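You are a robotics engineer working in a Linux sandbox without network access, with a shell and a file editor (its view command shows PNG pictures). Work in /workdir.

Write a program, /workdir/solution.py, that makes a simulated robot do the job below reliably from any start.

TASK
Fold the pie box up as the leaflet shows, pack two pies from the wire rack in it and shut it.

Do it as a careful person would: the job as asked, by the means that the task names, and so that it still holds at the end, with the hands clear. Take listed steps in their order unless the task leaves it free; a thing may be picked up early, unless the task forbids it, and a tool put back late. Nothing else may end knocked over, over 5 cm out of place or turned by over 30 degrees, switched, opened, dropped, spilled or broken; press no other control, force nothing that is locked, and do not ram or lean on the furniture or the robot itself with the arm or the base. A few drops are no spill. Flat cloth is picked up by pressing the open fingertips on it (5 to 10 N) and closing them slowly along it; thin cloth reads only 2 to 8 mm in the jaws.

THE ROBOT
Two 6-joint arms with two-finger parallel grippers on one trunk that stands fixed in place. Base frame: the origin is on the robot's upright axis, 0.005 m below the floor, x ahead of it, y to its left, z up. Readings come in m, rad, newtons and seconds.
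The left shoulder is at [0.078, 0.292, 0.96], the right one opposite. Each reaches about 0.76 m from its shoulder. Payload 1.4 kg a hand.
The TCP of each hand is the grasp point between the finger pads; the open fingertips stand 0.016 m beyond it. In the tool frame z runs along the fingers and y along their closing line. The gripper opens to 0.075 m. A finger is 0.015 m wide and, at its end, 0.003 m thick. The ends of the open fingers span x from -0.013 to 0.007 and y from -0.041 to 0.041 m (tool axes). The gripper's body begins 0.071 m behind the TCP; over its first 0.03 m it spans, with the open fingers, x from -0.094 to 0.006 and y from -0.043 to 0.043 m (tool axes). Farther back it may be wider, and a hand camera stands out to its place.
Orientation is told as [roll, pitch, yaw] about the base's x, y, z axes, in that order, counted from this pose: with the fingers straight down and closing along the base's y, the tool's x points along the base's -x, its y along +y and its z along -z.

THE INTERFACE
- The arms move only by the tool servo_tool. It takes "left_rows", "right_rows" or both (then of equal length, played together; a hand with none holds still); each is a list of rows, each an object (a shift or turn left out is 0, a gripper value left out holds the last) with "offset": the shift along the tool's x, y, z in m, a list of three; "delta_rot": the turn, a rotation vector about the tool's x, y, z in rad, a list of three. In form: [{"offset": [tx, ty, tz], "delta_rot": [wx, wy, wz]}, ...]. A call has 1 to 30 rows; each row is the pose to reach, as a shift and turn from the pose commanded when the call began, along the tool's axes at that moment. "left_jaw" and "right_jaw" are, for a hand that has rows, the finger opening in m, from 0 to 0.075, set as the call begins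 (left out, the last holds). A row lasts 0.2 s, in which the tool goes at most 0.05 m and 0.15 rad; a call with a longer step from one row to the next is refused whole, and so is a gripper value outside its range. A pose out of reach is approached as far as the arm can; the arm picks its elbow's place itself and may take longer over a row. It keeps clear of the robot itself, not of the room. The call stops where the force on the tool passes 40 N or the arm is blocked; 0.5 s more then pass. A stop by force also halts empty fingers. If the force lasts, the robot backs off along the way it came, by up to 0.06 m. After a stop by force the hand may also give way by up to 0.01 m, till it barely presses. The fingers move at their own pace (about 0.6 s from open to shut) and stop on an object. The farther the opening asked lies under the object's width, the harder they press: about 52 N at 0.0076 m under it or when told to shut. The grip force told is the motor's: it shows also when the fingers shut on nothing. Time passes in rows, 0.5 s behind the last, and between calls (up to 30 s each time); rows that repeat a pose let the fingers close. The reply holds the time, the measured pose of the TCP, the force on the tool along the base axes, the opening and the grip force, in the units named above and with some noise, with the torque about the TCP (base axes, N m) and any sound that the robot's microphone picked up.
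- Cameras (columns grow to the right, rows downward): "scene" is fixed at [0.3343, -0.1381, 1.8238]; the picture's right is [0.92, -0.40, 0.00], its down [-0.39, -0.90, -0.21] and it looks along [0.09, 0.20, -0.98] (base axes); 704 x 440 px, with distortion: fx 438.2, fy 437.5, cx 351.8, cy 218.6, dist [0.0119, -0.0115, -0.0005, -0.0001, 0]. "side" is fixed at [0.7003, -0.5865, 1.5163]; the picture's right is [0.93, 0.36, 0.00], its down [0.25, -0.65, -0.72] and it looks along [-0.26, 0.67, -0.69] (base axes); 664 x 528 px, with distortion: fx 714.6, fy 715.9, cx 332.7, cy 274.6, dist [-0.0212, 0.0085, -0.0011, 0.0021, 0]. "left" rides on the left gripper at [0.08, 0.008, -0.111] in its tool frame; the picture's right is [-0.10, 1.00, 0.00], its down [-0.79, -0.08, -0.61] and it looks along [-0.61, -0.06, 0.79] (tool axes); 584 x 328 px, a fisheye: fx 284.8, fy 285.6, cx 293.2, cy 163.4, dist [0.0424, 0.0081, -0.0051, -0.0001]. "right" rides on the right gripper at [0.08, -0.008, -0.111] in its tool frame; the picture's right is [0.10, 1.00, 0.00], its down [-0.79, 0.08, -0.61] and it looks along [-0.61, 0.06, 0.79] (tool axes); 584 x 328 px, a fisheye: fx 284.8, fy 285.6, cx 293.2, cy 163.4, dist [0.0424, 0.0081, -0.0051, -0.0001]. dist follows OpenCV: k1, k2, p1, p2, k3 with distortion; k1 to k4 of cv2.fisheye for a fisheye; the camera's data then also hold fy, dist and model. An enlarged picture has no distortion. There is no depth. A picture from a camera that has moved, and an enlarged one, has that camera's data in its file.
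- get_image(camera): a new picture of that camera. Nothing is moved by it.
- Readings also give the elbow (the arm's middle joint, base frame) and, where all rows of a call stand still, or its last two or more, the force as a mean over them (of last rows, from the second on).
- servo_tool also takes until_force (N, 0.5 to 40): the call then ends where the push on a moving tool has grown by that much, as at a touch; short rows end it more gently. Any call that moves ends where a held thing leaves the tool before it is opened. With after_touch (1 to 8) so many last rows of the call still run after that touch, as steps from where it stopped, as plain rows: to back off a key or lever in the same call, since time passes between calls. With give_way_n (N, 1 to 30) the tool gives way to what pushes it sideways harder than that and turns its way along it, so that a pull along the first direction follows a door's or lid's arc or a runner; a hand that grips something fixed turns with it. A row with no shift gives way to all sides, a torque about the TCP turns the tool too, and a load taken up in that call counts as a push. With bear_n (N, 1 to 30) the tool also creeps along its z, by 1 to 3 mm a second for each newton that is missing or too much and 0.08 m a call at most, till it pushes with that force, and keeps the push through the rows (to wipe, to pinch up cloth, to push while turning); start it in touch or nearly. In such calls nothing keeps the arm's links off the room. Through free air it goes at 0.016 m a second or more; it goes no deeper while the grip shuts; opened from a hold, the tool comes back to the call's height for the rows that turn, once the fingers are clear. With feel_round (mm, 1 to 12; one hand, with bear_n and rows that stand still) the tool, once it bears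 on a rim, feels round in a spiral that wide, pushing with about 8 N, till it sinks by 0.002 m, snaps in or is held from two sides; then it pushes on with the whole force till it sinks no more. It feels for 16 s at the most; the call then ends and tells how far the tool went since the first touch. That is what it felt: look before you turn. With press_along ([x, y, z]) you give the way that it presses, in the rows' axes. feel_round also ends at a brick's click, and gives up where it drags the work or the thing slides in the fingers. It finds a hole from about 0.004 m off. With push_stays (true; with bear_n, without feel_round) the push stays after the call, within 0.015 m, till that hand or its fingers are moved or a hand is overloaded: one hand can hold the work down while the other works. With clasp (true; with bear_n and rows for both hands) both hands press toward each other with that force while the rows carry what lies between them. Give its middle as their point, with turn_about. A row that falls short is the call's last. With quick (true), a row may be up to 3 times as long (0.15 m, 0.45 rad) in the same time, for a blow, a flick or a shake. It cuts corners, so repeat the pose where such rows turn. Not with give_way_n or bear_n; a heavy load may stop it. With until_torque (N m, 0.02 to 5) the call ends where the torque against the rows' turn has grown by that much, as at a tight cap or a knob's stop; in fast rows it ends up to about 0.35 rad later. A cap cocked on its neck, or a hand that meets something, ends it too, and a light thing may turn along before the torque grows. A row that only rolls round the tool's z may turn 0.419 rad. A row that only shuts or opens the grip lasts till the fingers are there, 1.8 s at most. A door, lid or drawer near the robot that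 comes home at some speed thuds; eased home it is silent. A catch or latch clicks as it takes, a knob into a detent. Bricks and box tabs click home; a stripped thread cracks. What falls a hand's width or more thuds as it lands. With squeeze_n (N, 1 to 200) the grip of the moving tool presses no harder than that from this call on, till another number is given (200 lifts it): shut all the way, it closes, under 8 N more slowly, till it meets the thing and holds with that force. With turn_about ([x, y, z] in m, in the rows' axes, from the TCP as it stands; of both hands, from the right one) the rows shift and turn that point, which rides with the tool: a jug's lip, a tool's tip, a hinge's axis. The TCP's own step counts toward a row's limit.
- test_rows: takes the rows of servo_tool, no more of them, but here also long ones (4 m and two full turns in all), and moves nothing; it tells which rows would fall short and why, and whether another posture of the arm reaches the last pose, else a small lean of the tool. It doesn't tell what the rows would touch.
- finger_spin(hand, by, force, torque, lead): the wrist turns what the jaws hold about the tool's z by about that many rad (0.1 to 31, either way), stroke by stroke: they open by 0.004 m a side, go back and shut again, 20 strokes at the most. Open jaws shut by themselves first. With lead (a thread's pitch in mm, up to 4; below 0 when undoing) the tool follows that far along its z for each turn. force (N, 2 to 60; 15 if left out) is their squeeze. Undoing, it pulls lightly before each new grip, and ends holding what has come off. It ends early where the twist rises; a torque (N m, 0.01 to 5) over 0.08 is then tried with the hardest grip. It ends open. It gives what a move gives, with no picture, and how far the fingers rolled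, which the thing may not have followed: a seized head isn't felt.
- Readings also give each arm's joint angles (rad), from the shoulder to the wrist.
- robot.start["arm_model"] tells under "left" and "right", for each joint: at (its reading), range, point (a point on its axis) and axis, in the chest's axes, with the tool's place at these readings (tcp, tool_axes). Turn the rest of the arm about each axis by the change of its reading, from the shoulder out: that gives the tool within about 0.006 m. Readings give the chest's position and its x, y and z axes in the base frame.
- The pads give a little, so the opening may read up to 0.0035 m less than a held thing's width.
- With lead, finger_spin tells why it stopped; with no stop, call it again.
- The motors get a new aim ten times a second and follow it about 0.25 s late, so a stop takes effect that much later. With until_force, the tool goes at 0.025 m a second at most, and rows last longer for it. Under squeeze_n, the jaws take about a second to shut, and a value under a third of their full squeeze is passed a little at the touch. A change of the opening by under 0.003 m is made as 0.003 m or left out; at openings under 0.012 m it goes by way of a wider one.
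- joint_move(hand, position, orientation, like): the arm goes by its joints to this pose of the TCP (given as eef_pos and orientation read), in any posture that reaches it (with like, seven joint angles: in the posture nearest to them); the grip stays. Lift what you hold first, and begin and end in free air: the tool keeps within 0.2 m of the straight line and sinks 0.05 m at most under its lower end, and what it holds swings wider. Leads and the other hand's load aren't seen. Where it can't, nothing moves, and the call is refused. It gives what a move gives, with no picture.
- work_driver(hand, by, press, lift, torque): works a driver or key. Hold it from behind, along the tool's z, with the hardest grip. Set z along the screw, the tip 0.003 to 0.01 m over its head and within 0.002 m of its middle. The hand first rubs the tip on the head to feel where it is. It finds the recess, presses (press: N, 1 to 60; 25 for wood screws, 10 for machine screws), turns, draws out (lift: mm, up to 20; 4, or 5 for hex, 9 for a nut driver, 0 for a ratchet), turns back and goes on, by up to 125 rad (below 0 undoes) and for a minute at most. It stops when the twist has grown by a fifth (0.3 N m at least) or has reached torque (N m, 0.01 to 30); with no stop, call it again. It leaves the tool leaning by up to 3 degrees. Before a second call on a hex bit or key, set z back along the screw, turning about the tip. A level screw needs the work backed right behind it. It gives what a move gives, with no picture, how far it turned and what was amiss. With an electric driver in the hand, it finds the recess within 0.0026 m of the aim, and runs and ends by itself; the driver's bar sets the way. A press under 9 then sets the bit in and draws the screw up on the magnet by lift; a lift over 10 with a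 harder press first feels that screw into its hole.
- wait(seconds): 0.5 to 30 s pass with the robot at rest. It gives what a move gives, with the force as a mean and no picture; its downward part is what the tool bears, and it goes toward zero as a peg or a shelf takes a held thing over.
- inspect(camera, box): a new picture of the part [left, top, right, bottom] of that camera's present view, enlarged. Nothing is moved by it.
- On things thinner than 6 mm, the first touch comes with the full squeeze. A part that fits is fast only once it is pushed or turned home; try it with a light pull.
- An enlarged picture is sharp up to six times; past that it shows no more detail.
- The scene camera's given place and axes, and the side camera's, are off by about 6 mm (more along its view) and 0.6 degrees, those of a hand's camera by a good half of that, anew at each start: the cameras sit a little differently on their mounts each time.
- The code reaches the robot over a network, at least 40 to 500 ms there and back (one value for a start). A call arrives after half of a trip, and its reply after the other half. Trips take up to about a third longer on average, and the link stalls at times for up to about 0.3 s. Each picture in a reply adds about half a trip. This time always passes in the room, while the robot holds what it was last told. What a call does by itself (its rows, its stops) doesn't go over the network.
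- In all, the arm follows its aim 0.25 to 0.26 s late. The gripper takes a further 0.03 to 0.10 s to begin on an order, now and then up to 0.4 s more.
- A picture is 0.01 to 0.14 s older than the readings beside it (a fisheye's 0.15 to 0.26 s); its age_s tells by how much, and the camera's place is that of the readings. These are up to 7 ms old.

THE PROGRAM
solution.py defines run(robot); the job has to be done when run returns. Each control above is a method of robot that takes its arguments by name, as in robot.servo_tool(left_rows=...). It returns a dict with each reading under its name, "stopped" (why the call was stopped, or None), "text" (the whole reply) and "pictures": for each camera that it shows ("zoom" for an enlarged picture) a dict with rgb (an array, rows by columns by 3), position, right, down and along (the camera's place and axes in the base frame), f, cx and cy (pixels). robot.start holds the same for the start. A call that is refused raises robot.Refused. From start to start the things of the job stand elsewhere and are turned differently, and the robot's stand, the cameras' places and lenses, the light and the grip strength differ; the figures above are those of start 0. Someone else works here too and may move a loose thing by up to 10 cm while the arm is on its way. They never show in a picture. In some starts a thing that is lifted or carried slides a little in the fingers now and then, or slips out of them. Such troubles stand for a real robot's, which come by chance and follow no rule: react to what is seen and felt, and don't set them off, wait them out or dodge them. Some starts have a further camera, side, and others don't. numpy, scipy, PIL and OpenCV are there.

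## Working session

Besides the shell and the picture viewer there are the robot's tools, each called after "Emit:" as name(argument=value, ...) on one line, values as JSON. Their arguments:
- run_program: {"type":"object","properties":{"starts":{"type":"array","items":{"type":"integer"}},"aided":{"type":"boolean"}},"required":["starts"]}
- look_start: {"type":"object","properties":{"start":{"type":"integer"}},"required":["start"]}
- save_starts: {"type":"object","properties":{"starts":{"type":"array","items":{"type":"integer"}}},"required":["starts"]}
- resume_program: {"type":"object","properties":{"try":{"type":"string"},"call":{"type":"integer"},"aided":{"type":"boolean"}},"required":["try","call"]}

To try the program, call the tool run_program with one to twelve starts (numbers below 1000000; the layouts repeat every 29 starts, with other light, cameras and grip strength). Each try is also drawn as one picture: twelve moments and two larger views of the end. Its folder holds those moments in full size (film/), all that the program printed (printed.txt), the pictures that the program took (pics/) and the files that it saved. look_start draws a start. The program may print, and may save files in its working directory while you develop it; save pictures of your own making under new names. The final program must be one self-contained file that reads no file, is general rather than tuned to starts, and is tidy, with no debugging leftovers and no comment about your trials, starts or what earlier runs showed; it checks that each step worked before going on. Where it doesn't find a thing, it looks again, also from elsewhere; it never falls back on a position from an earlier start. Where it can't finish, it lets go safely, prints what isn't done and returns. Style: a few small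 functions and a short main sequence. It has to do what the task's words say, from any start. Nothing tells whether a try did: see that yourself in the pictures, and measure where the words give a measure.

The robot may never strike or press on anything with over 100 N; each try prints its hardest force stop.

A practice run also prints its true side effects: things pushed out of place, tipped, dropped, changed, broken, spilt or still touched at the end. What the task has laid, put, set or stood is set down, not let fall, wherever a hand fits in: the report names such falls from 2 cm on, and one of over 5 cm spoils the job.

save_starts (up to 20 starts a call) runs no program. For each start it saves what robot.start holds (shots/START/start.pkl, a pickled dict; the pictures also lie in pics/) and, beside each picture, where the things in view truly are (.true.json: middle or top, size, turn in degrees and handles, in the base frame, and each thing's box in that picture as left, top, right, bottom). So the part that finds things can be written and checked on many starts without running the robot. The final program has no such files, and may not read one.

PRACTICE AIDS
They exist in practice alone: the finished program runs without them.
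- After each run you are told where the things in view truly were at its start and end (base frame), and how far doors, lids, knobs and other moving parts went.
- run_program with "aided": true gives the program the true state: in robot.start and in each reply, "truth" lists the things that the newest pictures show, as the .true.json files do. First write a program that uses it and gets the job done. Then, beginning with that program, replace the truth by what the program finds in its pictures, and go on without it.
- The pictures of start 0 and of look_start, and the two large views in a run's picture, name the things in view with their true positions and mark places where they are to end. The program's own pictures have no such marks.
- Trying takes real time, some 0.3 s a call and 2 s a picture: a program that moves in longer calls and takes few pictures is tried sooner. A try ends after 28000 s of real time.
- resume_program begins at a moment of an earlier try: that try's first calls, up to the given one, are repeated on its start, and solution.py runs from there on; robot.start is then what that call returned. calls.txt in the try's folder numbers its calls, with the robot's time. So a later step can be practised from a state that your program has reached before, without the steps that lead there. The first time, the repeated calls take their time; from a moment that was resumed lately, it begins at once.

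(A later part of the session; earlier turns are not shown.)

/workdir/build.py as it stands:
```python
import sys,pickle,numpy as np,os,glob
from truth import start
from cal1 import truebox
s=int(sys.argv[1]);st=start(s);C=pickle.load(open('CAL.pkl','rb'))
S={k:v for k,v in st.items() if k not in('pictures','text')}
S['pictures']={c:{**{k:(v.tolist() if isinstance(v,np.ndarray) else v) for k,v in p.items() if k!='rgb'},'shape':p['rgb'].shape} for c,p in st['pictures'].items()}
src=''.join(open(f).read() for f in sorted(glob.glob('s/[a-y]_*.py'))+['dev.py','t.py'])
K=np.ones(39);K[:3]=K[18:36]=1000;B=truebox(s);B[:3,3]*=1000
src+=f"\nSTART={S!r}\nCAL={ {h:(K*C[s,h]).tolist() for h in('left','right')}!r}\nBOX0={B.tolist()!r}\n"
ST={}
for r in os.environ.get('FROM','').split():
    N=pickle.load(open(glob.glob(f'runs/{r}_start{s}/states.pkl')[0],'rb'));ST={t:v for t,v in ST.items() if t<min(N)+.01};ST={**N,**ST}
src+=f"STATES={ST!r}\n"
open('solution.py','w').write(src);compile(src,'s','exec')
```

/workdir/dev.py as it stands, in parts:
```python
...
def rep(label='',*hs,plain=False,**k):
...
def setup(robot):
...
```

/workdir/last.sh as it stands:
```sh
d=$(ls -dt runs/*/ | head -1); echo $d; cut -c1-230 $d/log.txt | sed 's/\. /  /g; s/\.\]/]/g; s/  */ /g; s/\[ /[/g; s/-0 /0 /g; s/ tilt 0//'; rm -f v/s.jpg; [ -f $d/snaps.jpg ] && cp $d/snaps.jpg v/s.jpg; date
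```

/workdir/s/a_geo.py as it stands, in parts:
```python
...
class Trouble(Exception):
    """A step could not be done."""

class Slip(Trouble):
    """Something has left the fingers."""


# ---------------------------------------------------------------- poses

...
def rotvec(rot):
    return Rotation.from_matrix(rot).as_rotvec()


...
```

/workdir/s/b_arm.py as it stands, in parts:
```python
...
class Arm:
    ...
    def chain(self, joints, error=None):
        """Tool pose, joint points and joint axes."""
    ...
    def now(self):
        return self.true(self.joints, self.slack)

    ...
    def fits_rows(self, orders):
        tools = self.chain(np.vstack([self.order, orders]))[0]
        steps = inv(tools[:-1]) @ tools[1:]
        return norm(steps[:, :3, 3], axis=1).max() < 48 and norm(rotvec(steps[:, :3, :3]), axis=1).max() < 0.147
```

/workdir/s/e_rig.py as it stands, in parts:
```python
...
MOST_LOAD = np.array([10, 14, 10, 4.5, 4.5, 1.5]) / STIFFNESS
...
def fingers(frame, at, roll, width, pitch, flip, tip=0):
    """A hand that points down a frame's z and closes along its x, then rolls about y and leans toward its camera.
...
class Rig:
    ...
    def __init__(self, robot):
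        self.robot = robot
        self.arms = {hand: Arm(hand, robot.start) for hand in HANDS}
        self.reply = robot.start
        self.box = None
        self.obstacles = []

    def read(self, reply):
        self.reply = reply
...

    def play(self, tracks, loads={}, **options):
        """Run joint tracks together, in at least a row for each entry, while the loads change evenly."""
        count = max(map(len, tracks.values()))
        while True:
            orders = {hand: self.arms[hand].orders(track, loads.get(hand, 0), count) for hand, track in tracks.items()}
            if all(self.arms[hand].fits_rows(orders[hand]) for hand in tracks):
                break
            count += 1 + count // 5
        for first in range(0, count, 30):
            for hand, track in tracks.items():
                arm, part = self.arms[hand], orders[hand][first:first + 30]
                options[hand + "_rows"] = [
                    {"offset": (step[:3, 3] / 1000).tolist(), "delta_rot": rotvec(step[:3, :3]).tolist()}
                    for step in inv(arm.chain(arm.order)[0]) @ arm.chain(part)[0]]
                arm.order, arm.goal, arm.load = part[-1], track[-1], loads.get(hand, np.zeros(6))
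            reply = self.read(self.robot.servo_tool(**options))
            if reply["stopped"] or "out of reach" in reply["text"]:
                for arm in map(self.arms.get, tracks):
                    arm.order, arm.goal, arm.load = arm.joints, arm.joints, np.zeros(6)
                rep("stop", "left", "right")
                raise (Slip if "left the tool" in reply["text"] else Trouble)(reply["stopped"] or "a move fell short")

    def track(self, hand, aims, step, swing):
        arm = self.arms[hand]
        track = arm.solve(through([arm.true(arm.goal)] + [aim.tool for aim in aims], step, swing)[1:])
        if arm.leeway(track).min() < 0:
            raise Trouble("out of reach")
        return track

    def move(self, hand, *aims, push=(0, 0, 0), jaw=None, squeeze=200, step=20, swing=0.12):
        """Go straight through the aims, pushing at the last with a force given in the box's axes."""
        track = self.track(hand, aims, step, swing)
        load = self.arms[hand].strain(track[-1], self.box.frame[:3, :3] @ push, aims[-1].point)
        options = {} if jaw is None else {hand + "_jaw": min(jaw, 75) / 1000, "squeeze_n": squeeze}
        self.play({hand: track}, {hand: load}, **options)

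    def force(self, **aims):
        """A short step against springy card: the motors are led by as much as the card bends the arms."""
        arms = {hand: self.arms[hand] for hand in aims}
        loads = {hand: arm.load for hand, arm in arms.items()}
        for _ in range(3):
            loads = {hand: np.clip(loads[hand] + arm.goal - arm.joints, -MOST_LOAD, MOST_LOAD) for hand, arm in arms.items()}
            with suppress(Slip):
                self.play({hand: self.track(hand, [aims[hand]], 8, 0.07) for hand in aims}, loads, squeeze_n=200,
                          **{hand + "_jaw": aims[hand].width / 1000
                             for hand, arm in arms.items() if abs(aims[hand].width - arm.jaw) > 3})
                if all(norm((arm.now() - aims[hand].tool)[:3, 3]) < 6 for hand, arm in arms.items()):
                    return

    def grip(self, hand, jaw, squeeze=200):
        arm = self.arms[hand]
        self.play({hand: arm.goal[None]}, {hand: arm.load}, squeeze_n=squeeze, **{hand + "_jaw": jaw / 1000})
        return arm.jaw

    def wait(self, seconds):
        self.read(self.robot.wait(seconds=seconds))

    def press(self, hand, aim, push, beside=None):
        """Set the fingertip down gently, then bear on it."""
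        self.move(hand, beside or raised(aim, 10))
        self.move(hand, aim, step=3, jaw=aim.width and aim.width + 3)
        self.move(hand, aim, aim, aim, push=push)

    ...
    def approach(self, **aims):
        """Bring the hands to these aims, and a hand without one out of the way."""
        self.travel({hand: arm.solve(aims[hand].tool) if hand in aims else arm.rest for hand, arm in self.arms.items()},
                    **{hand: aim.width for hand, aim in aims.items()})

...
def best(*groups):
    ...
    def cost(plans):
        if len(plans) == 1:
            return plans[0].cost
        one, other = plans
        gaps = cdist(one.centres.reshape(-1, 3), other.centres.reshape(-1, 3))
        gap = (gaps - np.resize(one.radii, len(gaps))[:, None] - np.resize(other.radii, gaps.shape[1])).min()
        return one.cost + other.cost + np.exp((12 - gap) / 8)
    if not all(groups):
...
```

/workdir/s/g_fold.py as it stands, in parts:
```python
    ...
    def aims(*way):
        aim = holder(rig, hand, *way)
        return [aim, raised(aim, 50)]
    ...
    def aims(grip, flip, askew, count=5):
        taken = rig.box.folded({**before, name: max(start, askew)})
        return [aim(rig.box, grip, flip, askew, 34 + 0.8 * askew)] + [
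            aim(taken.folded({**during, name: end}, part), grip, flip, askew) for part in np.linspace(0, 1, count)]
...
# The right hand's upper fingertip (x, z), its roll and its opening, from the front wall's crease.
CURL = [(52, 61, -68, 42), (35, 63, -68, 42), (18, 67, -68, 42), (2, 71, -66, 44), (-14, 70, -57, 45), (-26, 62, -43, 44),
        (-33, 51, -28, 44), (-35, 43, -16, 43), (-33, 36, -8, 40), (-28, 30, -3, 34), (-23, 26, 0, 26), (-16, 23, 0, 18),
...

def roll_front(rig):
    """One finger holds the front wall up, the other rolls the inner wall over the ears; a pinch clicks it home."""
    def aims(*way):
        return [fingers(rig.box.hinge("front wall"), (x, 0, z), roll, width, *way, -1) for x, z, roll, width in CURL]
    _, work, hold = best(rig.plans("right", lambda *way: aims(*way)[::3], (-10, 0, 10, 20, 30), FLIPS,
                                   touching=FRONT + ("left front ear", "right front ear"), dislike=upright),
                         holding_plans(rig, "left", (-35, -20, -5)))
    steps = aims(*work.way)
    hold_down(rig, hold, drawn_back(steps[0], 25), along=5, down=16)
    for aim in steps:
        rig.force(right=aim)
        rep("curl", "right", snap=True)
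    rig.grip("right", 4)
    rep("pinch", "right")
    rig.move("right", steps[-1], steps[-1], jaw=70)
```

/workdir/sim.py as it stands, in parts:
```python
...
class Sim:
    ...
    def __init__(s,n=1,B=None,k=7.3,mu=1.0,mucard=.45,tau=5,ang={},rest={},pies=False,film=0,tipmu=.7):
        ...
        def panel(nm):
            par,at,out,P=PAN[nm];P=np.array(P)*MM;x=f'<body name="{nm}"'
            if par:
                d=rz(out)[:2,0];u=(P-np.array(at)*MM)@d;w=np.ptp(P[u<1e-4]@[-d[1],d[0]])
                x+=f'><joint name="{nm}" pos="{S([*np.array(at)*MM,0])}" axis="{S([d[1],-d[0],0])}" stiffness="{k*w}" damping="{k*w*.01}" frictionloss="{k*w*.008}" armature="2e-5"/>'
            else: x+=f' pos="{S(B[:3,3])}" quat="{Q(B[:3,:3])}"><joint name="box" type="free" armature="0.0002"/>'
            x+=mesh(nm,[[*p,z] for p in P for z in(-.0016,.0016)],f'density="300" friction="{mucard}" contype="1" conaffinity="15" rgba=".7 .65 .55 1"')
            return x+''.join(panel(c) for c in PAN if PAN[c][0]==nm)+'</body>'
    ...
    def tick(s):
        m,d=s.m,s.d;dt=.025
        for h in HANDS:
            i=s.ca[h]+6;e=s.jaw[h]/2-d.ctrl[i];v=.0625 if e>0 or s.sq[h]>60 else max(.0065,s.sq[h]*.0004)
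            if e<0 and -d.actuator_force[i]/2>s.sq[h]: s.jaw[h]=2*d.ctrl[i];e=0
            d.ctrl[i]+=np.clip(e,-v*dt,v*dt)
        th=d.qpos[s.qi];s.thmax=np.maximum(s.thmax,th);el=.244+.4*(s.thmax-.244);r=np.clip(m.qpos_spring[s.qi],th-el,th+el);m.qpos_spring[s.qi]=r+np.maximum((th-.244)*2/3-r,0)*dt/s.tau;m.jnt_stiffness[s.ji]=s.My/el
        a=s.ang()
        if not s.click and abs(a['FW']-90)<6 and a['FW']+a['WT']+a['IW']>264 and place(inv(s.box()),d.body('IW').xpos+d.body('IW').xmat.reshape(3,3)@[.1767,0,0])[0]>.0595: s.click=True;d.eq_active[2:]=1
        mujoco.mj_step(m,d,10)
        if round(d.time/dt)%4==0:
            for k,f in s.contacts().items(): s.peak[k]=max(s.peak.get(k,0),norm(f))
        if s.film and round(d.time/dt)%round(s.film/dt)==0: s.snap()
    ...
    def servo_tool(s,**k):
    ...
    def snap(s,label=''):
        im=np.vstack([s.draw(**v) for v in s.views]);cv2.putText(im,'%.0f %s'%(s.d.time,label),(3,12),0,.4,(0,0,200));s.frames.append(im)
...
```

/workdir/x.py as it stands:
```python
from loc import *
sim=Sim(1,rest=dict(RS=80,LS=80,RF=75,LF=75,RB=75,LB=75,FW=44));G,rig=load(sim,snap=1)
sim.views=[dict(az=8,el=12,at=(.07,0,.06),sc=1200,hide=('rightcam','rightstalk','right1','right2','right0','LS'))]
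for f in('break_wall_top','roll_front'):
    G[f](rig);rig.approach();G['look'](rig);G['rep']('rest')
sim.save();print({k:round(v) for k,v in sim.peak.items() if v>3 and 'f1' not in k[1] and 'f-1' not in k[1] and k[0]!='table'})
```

View /workdir/v/s.jpg

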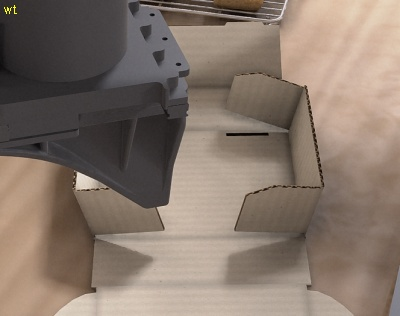

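```bash
cd /workdir
python3 - <<'E'
s=open('/workdir/s/e_rig.py').read()
a=s.index('    def play(');b=s.index('    def track(')
s=s[:a]+'''    def send(self, orders, options):
        """One call to the robot, with joint angles for both arms in each row."""
        for (hand, arm), part in zip(self.arms.items(), orders.swapaxes(0, 1)):
            if hand + "_rows" in options or (part != arm.order).any():
                options[hand + "_rows"] = [
                    {"offset": (step[:3, 3] / 1000).tolist(), "delta_rot": rotvec(step[:3, :3]).tolist()}
                    for step in inv(arm.chain(arm.order)[0]) @ arm.chain(part)[0]]
                arm.order = part[-1]
        return self.read(self.robot.servo_tool(**options))

    def play(self, tracks, loads={}, **options):
        """Run joint tracks together, in at least a row for each entry, while the loads change evenly."""
        count = max(map(len, tracks.values()))
        for count in range(count, 400):
            leads = {hand: self.arms[hand].orders(track, loads.get(hand, 0), count) for hand, track in tracks.items()}
            if all(self.arms[hand].fits_rows(leads[hand]) for hand in tracks):
                break
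        for hand, track in tracks.items():
            self.arms[hand].goal, self.arms[hand].load, options[hand + "_rows"] = track[-1], loads.get(hand, np.zeros(6)), []
        orders = np.stack([leads.get(hand, [arm.order] * count) for hand, arm in self.arms.items()], 1)
        while len(orders):
            reply = self.send(orders[:30], options)
            if not reply["stopped"] and "out of reach" not in reply["text"]:
                orders = orders[30:]
                continue
            for arm in self.arms.values():
                arm.order = arm.joints
            slip = re.search(r"row (\\d+).*left the tool", reply["stopped"] or "")
            if not slip or self.carrying:
                raise Trouble(reply["stopped"] or "a move fell short")
            orders = orders[int(slip[1]) - 1:]       # card has only sprung off a finger: go on from there
            orders = np.concatenate([np.linspace([arm.joints for arm in self.arms.values()], orders[0], 6)[1:-1], orders])

'''+s[b:]
a=s.index('        loads = {hand: arm.load for');b=s.index('    def grip')
s=s[:a]+'''        for _ in range(3):
            self.play({hand: self.track(hand, [aims[hand]], 8, 0.07) for hand in aims},
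                      {hand: np.clip(arm.load + arm.goal - arm.joints, -MOST_LOAD, MOST_LOAD) for hand, arm in arms.items()},
                      squeeze_n=200, **{hand + "_jaw": aims[hand].width / 1000
                                        for hand, arm in arms.items() if abs(aims[hand].width - arm.jaw) > 3})
            if all(norm((arm.now() - aims[hand].tool)[:3, 3]) < 7 for hand, arm in arms.items()):
                return

'''+s[b:]
s=s.replace("        self.obstacles = []\n","        self.obstacles = []\n        self.carrying = False\n")
s=s.replace("np.exp((12 - gap) / 8)","np.exp((12 - gap) / 8) + np.exp((20 - gap) / 25)")
open('/workdir/s/e_rig.py','w').write(s)
s=open('/workdir/s/a_geo.py').read()
s='import re\n'+s.replace('''

class Slip(Trouble):
    """Something has left the fingers."""
''','')
open('/workdir/s/a_geo.py','w').write(s)
s=open('/workdir/s/g_fold.py').read()
s=s.replace("CURL = [(52, 61, -68, 42), (35, 63, -68, 42), (18, 67, -68, 42), (2, 71, -66, 44),","CURL = [(64, 27, -60, 15), (52, 41, -64, 28), (37, 55, -68, 42), (20, 65, -68, 42), (2, 70, -66, 44),")
open('/workdir/s/g_fold.py','w').write(s)
s=open('/workdir/sim.py').read()
s=s.replace("th-el,th+el)","th-el,th+.2)")
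open('/workdir/sim.py','w').write(s)
E
sed -i "s/FW=44/FW=15,WT=50/; s/('break_wall_top','roll_front')/('roll_front',)/;s/RS=80,LS=80/RS=75,LS=77/" x.py; python3 x.py;  grep -n inspect runs/037_start1/calls.txt | tail -1
cat > t.py <<'E'
look=true_look
def main(robot):
    rig=setup(robot)
    roll_front(rig);look(rig)
    snap('front',cam='scene');snap('front')
E
FROM="032 033 036 037" python3 build.py 1
```

```text
plan 1.44 [('r', 0.36, (30, -1)), ('l', 0.11, (-20, 0, 45, -18, 15))]
curl t13 [0 0 0] 0/0 | |e[0 1 2] w15 |base:lf1 30
curl t14 [0 0 0] 0/0 |FW21 WT57 |e[4 2 -2] w28 |base:lf1 31 IW:rf1 2
curl t15 [0 0 0] 0/0 |FW31 WT65 IW4 |e[6 2 -3] w42 |base:lf1 31 IW:rf1 4
curl t16 [0 0 0] -0/0 |FW40 WT74 IW6 |e[2 2 2] w42 |base:lf1 31 IW:rf1 4
curl t18 [-1 0 0] 0/0 |FW57 WT70 LF79 RF78 |e[3 4 2] w43 |base:lf1 32 FW:rf-1 7 IW:rf1 4
curl t20 [-1 0 0] 0/0 |FW76 WT62 IW3 LF86 RF87 |e[0 4 3] w42 |base:lf1 31 FW:rf-1 8 IW:rf1 3
curl t23 [-1 0 0] 0/0 |FW85 WT66 LS80 LF99 RS78 RF101 |e[-2 4 6] w42 |base:lf1 30 FW:rf-1 4 IW:LF 2 IW:RF 2 IW:rf1 4
curl t26 [-3 0 0] 0/0 |WT80 IW9 LS87 LF93 RS86 RF97 |e[-4 4 6] w42 |base:lf1 31 WT:LF 3 IW:RF 4 IW:rf1 7
curl t29 [-4 0 0] -0/0 |FW89 WT92 IW12 LS89 LF90 RS89 RF90 |e[-7 3 1] w43 |base:lf1 21 FW:rf-1 2 WT:LF 2 WT:RF 3 IW:rf1 8
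curl t32 [-4 0 0] -0/0 |WT96 IW16 |e[-6 3 4] w42 |base:lf1 20 IW:LF 5 IW:RF 6 IW:rf1 9
curl t33 [1 -2 0] -1/0 |IW42 |e[-3 -1 -4] w35 |base:lf1 29 FW:LF 3 WT:LF 7 WT:RF 2 IW:LF 4 IW:RF 2 IW:rf1 9
curl t34 [2 -2 0] -1/0 |IW54 |e[1 -2 -2] w27 |base:lf1 25 FW:rf-1 2 WT:LF 3 WT:RF 3 IW:LF 4 IW:RF 3 IW:rf1 9
curl t35 [3 -3 0] -1/0 |IW66 |e[3 -3 0] w19 |base:lf1 25 FW:rf-1 5 WT:LF 3 WT:RF 9 IW:rf1 11
curl t36 [3 -3 0] -1/0 |IW77 |e[3 -4 -2] w13 |base:lf1 25 FW:rf-1 6 WT:LF 2 WT:RF 4 IW:rf1 9
pinch t37 [4 -3 0] -1/0 |WT90 IW90 CLICK |e[5 -4 -2] w10 |base:lf1 19 FW:rf-1 25 WT:LF 4 WT:RF 2 IW:LF 2 IW:RF 2 IW:rf1 29
rest t45 [5 -4 0] -1/0 | |WT:RF 1
{('FW', 'LF'): 6, ('FW', 'RF'): 4, ('IW', 'RF'): 15, ('IW', 'LF'): 8, ('WT', 'LF'): 8, ('WT', 'RF'): 11}
244:244 578.9 s inspect
```

Emit:
resume_program(try="037_start1", call=244, aided=true)

```text
start 1: the program ran to its end; ended at 619 s after 25 calls; force stops 1, the hardest at 40 N; side effects: pie box is still touched; pie box inner is still touched; picture: runs/038_start1/film.png
truly, at the start (base frame, m): pie box middle [0.352, 0.151, 0.725], turned 23.0 degrees; pie middle [0.383, -0.16, 0.751], turned -173.0 degrees; pie box inside top [0.351, 0.152, 0.726], turned 23.0 degrees; pie middle [0.471, -0.155, 0.751], turned -180.0 degrees; wire rack middle [0.427, -0.157, 0.73], turned 93.0 degrees; pie box inner wall middle [0.41, 0.01, 0.725], turned to -0.0 degrees (shut 90.0, open 0.0); pie box wall top middle [0.399, 0.036, 0.725], turned to -0.0 degrees (shut 90.0, open 0.0); pie box left front ear middle [0.289, 0.022, 0.725], turned to -0.0 degrees (shut 90.0, open 0.0); pie box back wall middle [0.315, 0.238, 0.725], turned to -0.0 degrees (shut 90.0, open 0.0); pie box left back ear middle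 [0.217, 0.197, 0.725], turned to 0.0 degrees (shut 90.0, open 0.0); pie box left side middle [0.253, 0.109, 0.725], turned to 0.0 degrees (shut 90.0, open 0.0); pie box front wall middle [0.388, 0.063, 0.725], turned to -0.0 degrees (shut 90.0, open 0.0); pie box lid middle [0.281, 0.321, 0.725], turned to 0.0 degrees (shut 90.0, open 0.0); pie box left lid wing middle [0.191, 0.287, 0.725], turned to 0.0 degrees (shut 90.0, open 0.0); pie box right back ear middle [0.415, 0.279, 0.725], turned to 0.0 degrees (shut 90.0, open 0.0); pie box right side middle [0.451, 0.192, 0.725], turned to -0.0 degrees (shut 90.0, open 0.0)
truly, at the end (base frame, m): pie box middle [0.342, 0.143, 0.725], turned 17.0 degrees; pie middle [0.383, -0.16, 0.751], turned -173.0 degrees; pie box inside top [0.341, 0.144, 0.726], turned 17.0 degrees; pie middle [0.471, -0.155, 0.751], turned -180.0 degrees; pie box inner wall middle [0.353, 0.106, 0.781], turned to 6.3 degrees (shut 90.0, open 0.0); pie box wall top middle [0.361, 0.079, 0.777], turned to 77.7 degrees (shut 90.0, open 0.0); pie box front wall middle [0.362, 0.076, 0.751], turned to 88.9 degrees (shut 90.0, open 0.0); pie box left front ear middle [0.304, 0.073, 0.753], turned to 111.0 degrees (shut 90.0, open 0.0); pie box right back ear middle [0.374, 0.228, 0.753], turned to 78.0 degrees (shut 90.0, open 0.0); pie box back wall middle [0.314, 0.233, 0.725], turned to 0.0 degrees (shut 90.0, open 0.0); pie box right front ear middle [0.412, 0.106, 0.753], turned to 110.1 degrees (shut 90.0, open 0.0); pie box left back ear middle [0.267, 0.194, 0.753], turned to 78.8 degrees (shut 90.0, open 0.0); pie box right side middle [0.422, 0.167, 0.751], turned to 84.6 degrees (shut 90.0, open 0.0); pie box left side middle [0.262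, 0.118, 0.751], turned to 84.4 degrees (shut 90.0, open 0.0); pie box lid middle [0.287, 0.319, 0.725], turned to -0.0 degrees (shut 90.0, open 0.0); pie box right lid wing middle [0.378, 0.35, 0.725], turned to 0.2 degrees (shut 90.0, open 0.0)
truly, parts that move: pie box inner wall turns from 90 (shut) to 0 (open) degrees: -0 at the start, -0 to 13.5 on the way, 6.3 at the end; pie box wall top turns from 90 (shut) to 0 (open) degrees: -0 at the start, -0 to 88.4 on the way, 77.7 at the end; pie box left front ear turns from 90 (shut) to 0 (open) degrees: -0 at the start, -0 to 125.2 on the way, 111 at the end; pie box back wall turns from 90 (shut) to 0 (open) degrees: -0 at the start, -0.1 to -0 on the way, 0 at the end; pie box left back ear turns from 90 (shut) to 0 (open) degrees: 0 at the start, 0 to 78.8 on the way, 78.8 at the end; pie box left side turns from 90 (shut) to 0 (open) degrees: 0 at the start, 0 to 84.9 on the way, 84.4 at the end; pie box front wall turns from 90 (shut) to 0 (open) degrees: -0 at the start, -0 to 94 on the way, 88.9 at the end; pie box lid turns from 90 (shut) to 0 (open) degrees: 0 at the start, 0 to 0.1 on the way, -0 at the end
```

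```bash
cd /workdir && sh last.sh
```

```text
runs/038_start1/
resume 578.9 577.2
plan 1.43 [('r', 0.15, (0, -1)), ('l', 0.1, (-20, 0, 45, -18, 15))]
curl t593 [0 0 0] -0/0 |LS77 RS75 LB79 RB78 LF75 RF74 FW15 WT50 |e[2 3 -1] w15 F[1 1 1]
curl t594 [0 0 0] -0/0 |FW21 |e[2 1 -1] w28 F[2 1 2]
curl t596 [0 0 0] -0/0 |FW37 |e[2 0 -1] w42 F[1 0 1]
curl t597 [0 0 0] -0/0 |FW47 WT62 IW2 |e[1 1 2] w42 F[1 0 1]
curl t599 [-1 -1 0] -1/0 |LF79 RF78 FW58 WT70 |e[2 1 0] w42 F[2 4 -2]
curl t600 [-1 -1 0] -1/0 |LS75 LF85 RF86 FW69 WT72 |e[4 1 0] w42 F[2 -3 -4]
curl t602 [-1 -1 0] -1/0 |LF108 RF110 FW86 WT70 |e[-3 1 4] w42 F[2 1 0]
curl t606 [-1 -1 0] -1/0 |LS81 RS80 LF121 RF124 FW94 IW4 |e[-5 1 8] w42 F[1 -1 10]
curl t610 [-1 -1 0] -1/0 |IW8 |e[-2 1 12] w42 F[5 -7 19]
curl t614 [-1 -1 0] -1/0 |LS83 RS83 LF124 RF126 IW10 |e[-1 -2 9] w42 F[0 1 32]
curl t618 [-1 -1 0] -1/0 |WT75 |e[-4 0 12] w34 F[4 -11 36]
NOTE ['stops so far: 1, the hardest at 40 N', 'stopped in row 1 (right hand): the force on the tool passed its limit at 40 N (the readings are from after the stop); the commanded pose is now the me']
EXC Trouble('stopped in row 1 (right hand): the force on the tool passed its limit at 40 N (the readings are from after the stop); the commanded pose is now the measured one') [('run', 847), ('main', 853), ('roll_front', 778), ('f
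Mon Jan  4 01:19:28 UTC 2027
```

View /workdir/v/s.jpg

```text
The path /workdir/v/s.jpg does not exist. Please provide a valid path.
```

```bash
cd /workdir
python3 - <<'E'
s=open('/workdir/s/g_fold.py').read()
a=s.index("CURL = [");b=s.index("def roll_front")
s=s[:a]+'''CURL = [(64, 27, -60, 15), (52, 41, -64, 28), (37, 55, -68, 42), (20, 66, -68, 48), (3, 72, -68, 48), (-8, 76, -68, 48),
        (-17, 78, -65, 48), (-25, 70, -50, 48), (-29, 58, -38, 48), (-30, 48, -28, 43), (-29, 41, -18, 39),
        (-27, 34, -10, 34), (-23, 28, -4, 27), (-16, 24, 0, 19), (-10, 22, 0, 12)]


'''+s[b:]
open('/workdir/s/g_fold.py','w').write(s)
s=open('/workdir/s/e_rig.py').read()
s=s.replace('''            if all(norm((arm.now()''','''            if any(norm(self.reply[hand + "_contact_force"]) > 29 for hand in aims):
                raise Trouble("the card is jammed")
            if all(norm((arm.now()''')
open('/workdir/s/e_rig.py','w').write(s)
E
sed -i 's/k\*w\*.008/k*w*.017/' sim.py; sed -i 's/Sim(1,/Sim(1,mucard=.8,/' x.py; python3 x.py | tail -14;FROM="032 033 036 037" python3 build.py 1
```

```text
curl t16 [0 0 0] 0/0 |FW49 |e[6 2 2] w49 |base:lf1 31 FW:rf-1 6 IW:rf1 4
curl t17 [-1 0 0] 0/0 |FW69 WT57 IW2 LS73 LF83 RS72 RF82 |e[4 3 2] w48 |base:lf1 31 FW:rf-1 10 IW:rf1 2
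curl t18 [-1 0 0] 0/0 |FW80 WT50 LF87 RF88 |e[4 3 0] w48 |base:lf1 31 FW:rf-1 11
curl t20 [-1 0 0] 0/0 |FW91 WT53 LS76 LF106 RF107 |e[-6 3 2] w48 |base:lf1 32 FW:rf-1 9 IW:LF 4 IW:RF 5 IW:rf1 4
curl t23 [-1 0 0] 0/0 |WT59 IW5 LF109 RS76 RF111 |e[-9 3 11] w48 |base:lf1 30 IW:LF 9 IW:RF 12 IW:rf1 8
curl t26 [-2 1 0] 0/0 |FW93 WT61 IW9 LS79 LF112 RS78 RF115 |e[-9 4 15] w44 |base:lf1 23 FW:LF 24 FW:RF 18 IW:LF 23 IW:RF 27 IW:rf1 20
curl t29 [-2 1 0] 0/0 |WT63 IW13 LF114 RF117 |e[-11 4 18] w40 |base:lf1 19 FW:LF 39 FW:RF 29 IW:LF 36 IW:RF 43 IW:rf1 34
curl t32 [-2 1 0] 0/0 |IW19 LS82 RS81 |e[-10 5 24] w37 |base:lf1 19 FW:LF 15 FW:RF 10 FW:rf-1 11 IW:LF 30 IW:RF 34 IW:rf1 34
curl t35 [-2 1 0] 0/0 |FW91 WT69 IW17 RS83 |e[-9 6 28] w28 |base:lf1 19 FW:LF 5 FW:RF 2 WT:rf-1 4 IW:LF 27 IW:RF 30 IW:rf1 36
curl t38 [-2 1 0] 1/0 |FW87 WT71 IW20 LF107 RF110 |e[-9 7 32] w20 |base:lf1 19 IW:LF 28 IW:RF 40 IW:rf1 43
curl t40 [-2 1 0] 1/0 |FW68 WT78 LF86 RF86 |e[4 8 37] w13 |base:lf1 19 FW:LF 5 FW:RF 5 IW:LF 21 IW:RF 32 IW:rf1 45
pinch t41 [-2 1 0] 1/0 | |e[1 8 37] w5 |base:lf1 19 FW:LF 6 FW:RF 6 IW:LF 22 IW:RF 27 IW:rf1 44
rest t50 [-36 -2 0] -0/0 |FW51 WT50 IW5 LS77 LF78 RS75 RF77 |
{('FW', 'LF'): 47, ('FW', 'RF'): 34, ('IW', 'LF'): 41, ('IW', 'RF'): 67}
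```

Emit:
resume_program(try="037_start1", call=244, aided=true)

```text
start 1: the program ran to its end; ended at 621 s after 27 calls; force stops 0; side effects: pie box is still touched; pie box front is still touched; pie box inner is still touched; picture: runs/039_start1/film.png
truly, at the start (base frame, m): pie box middle [0.352, 0.151, 0.725], turned 23.0 degrees; pie middle [0.383, -0.16, 0.751], turned -173.0 degrees; pie box inside top [0.351, 0.152, 0.726], turned 23.0 degrees; pie middle [0.471, -0.155, 0.751], turned -180.0 degrees; wire rack middle [0.427, -0.157, 0.73], turned 93.0 degrees; pie box inner wall middle [0.41, 0.01, 0.725], turned to -0.0 degrees (shut 90.0, open 0.0); pie box wall top middle [0.399, 0.036, 0.725], turned to -0.0 degrees (shut 90.0, open 0.0); pie box left front ear middle [0.289, 0.022, 0.725], turned to -0.0 degrees (shut 90.0, open 0.0); pie box back wall middle [0.315, 0.238, 0.725], turned to -0.0 degrees (shut 90.0, open 0.0); pie box left back ear middle [0.217, 0.197, 0.725], turned to 0.0 degrees (shut 90.0, open 0.0); pie box left side middle [0.253, 0.109, 0.725], turned to 0.0 degrees (shut 90.0, open 0.0); pie box front wall middle [0.388, 0.063, 0.725], turned to -0.0 degrees (shut 90.0, open 0.0); pie box lid middle [0.281, 0.321, 0.725], turned to 0.0 degrees (shut 90.0, open 0.0); pie box left lid wing middle [0.191, 0.287, 0.725], turned to 0.0 degrees (shut 90.0, open 0.0); pie box right back ear middle [0.415, 0.279, 0.725], turned to 0.0 degrees (shut 90.0, open 0.0); pie box right side middle [0.451, 0.192, 0.725], turned to -0.0 degrees (shut 90.0, open 0.0)
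truly, at the end (base frame, m): pie box middle [0.342, 0.143, 0.725], turned 17.0 degrees; pie middle [0.383, -0.16, 0.751], turned -173.0 degrees; pie box inside top [0.342, 0.145, 0.726], turned 17.0 degrees; pie middle [0.471, -0.155, 0.751], turned -180.0 degrees; pie box wall top middle [0.363, 0.076, 0.776], turned to 86.2 degrees (shut 90.0, open 0.0); pie box inner wall middle [0.355, 0.103, 0.773], turned to 17.7 degrees (shut 90.0, open 0.0); pie box front wall middle [0.363, 0.075, 0.751], turned to 84.7 degrees (shut 90.0, open 0.0); pie box right front ear middle [0.41, 0.107, 0.75], turned to 111.7 degrees (shut 90.0, open 0.0); pie box left front ear middle [0.308, 0.074, 0.75], turned to 110.5 degrees (shut 90.0, open 0.0); pie box right back ear middle [0.371, 0.227, 0.75], turned to 78.0 degrees (shut 90.0, open 0.0); pie box back wall middle [0.314, 0.233, 0.725], turned to 0.0 degrees (shut 90.0, open 0.0); pie box left back ear middle [0.27, 0.195, 0.75], turned to 78.8 degrees (shut 90.0, open 0.0); pie box right side middle [0.419, 0.167, 0.751], turned to 91.7 degrees (shut 90.0, open 0.0); pie box left side middle [0.265, 0.119, 0.751], turned to 91.7 degrees (shut 90.0, open 0.0); pie box lid middle [0.287, 0.319, 0.725], turned to -0.0 degrees (shut 90.0, open 0.0); pie box right lid wing middle [0.378, 0.35, 0.725], turned to 0.2 degrees (shut 90.0, open 0.0)
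truly, parts that move: pie box inner wall turns from 90 (shut) to 0 (open) degrees: -0 at the start, -0 to 17.7 on the way, 17.7 at the end; pie box wall top turns from 90 (shut) to 0 (open) degrees: -0 at the start, -0 to 91.3 on the way, 86.2 at the end; pie box left front ear turns from 90 (shut) to 0 (open) degrees: -0 at the start, -0 to 119.3 on the way, 110.5 at the end; pie box back wall turns from 90 (shut) to 0 (open) degrees: -0 at the start, -0.1 to -0 on the way, 0 at the end; pie box left back ear turns from 90 (shut) to 0 (open) degrees: 0 at the start, 0 to 78.8 on the way, 78.8 at the end; pie box left side turns from 90 (shut) to 0 (open) degrees: 0 at the start, 0 to 91.7 on the way, 91.7 at the end; pie box front wall turns from 90 (shut) to 0 (open) degrees: -0 at the start, -0 to 89.8 on the way, 84.7 at the end; pie box lid turns from 90 (shut) to 0 (open) degrees: 0 at the start, 0 to 0.1 on the way, -0 at the end
```

```bash
cd /workdir && sh last.sh
```

```text
runs/039_start1/
resume 578.9 577.2
plan 0.89 [('r', 0.09, (0, -1)), ('l', 0.1, (-20, 0, 45, -18, 15))]
curl t593 [0 0 0] -0/0 |LS77 RS75 LB79 RB78 LF75 RF74 FW15 WT50 |e[2 4 -2] w15 F[1 1 1]
curl t594 [0 0 0] -0/0 |FW19 |e[3 -1 -4] w28 F[0 -4 3]
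curl t596 [0 0 0] -0/0 |FW38 |e[2 -1 -2] w42 F[2 4 0]
curl t597 [0 0 0] -0/0 |FW46 WT63 IW2 |e[1 2 6] w48 F[3 6 -1]
curl t599 [0 0 0] -0/0 |LF78 FW54 WT70 |e[2 3 2] w48 F[2 7 -3]
curl t600 [-1 -1 0] -1/0 |LS75 LF80 RF79 FW61 |e[3 2 -1] w48 F[2 3 -4]
curl t602 [-1 -1 0] -1/0 |LF82 RF81 FW66 |e[5 1 -3] w48 F[3 -2 -3]
curl t603 [-1 -1 0] -1/0 |LF97 RF99 FW79 |e[-4 1 3] w48 F[2 -1 -4]
curl t607 [-1 -1 0] -1/0 |LS77 LF105 RF108 FW83 IW6 |e[-4 1 7] w48 F[3 -8 8]
curl t611 [-1 -1 0] -1/0 |LS85 RS85 LF119 RF122 FW89 WT79 IW8 |e[-7 2 7] w44 F[-5 5 9]
curl t615 [-1 -1 0] -1/0 |LS92 RS92 LF112 RF114 FW85 WT91 |e[-1 2 6] w40 F[1 -6 16]
curl t619 [-1 -1 0] -1/0 |IW11 |e[-3 0 10] w35 F[-4 3 26]
EXC Trouble('the card is jammed') [('run', 849), ('main', 855), ('roll_front', 780), ('force', 458)]
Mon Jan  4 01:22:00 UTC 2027
```

```bash
cd /workdir && grep -n inspect runs/032_start1/calls.txt | head -1
cat > t.py <<'E'
look=true_look
def main(robot):
    rig=setup(robot);look(rig)
    for name,flip,P in(('right side',1,20),('left side',-1,27)):
        hinge=rig.box.hinge(name);hand='left'
        def aim(x,z,roll,width): return fingers(hinge,(x,0,z),roll,width,0,flip,-1)
        foot=-61
        rig.approach(left=aim(foot+6,20,0,75))
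        rig.press(hand,aim(foot,0,-2.6,75),(0,0,-16),beside=aim(foot+4,10,-2.6,75))
        rig.move(hand,aim(foot,0,15,70),aim(foot,0,33,64),push=(0,0,-18),jaw=64,swing=0.07);rep('rolled',hand)
        for w in(56,49,43,38,34,30,26):
            rig.move(hand,aim(foot,0,33,w),push=(0,0,-min(P,18+(56-w)/2)),jaw=w);rep('w',hand)
        rig.wait(3);rep('held',hand)
        for w in(38,50,62,75): rig.move(hand,aim(foot,0,33,w),push=(0,0,-14),jaw=w)
        rig.move(hand,aim(foot+4,10,0,75));look(rig)
E
FROM="032" python3 build.py 1
```

```text
118:118 287.9 s inspect
```

```bash
cd /workdir && ls && wc -l s/*.py t.py dev.py
```

```text
CAL.pkl
build.py
cal1.pkl
cal1.py
cal2.py
cal3.py
cal4.py
dev.py
last.sh
lay.py
loc.py
mont.py
old
pics
rect.py
runs
s
shots
sim.py
solution.py
src
start0
t.py
truth.py
v
x.py
   92 s/a_geo.py
  150 s/b_arm.py
   32 s/c_cam.py
   81 s/d_box.py
  188 s/e_rig.py
  241 s/g_fold.py
   15 t.py
   67 dev.py
  866 total
```

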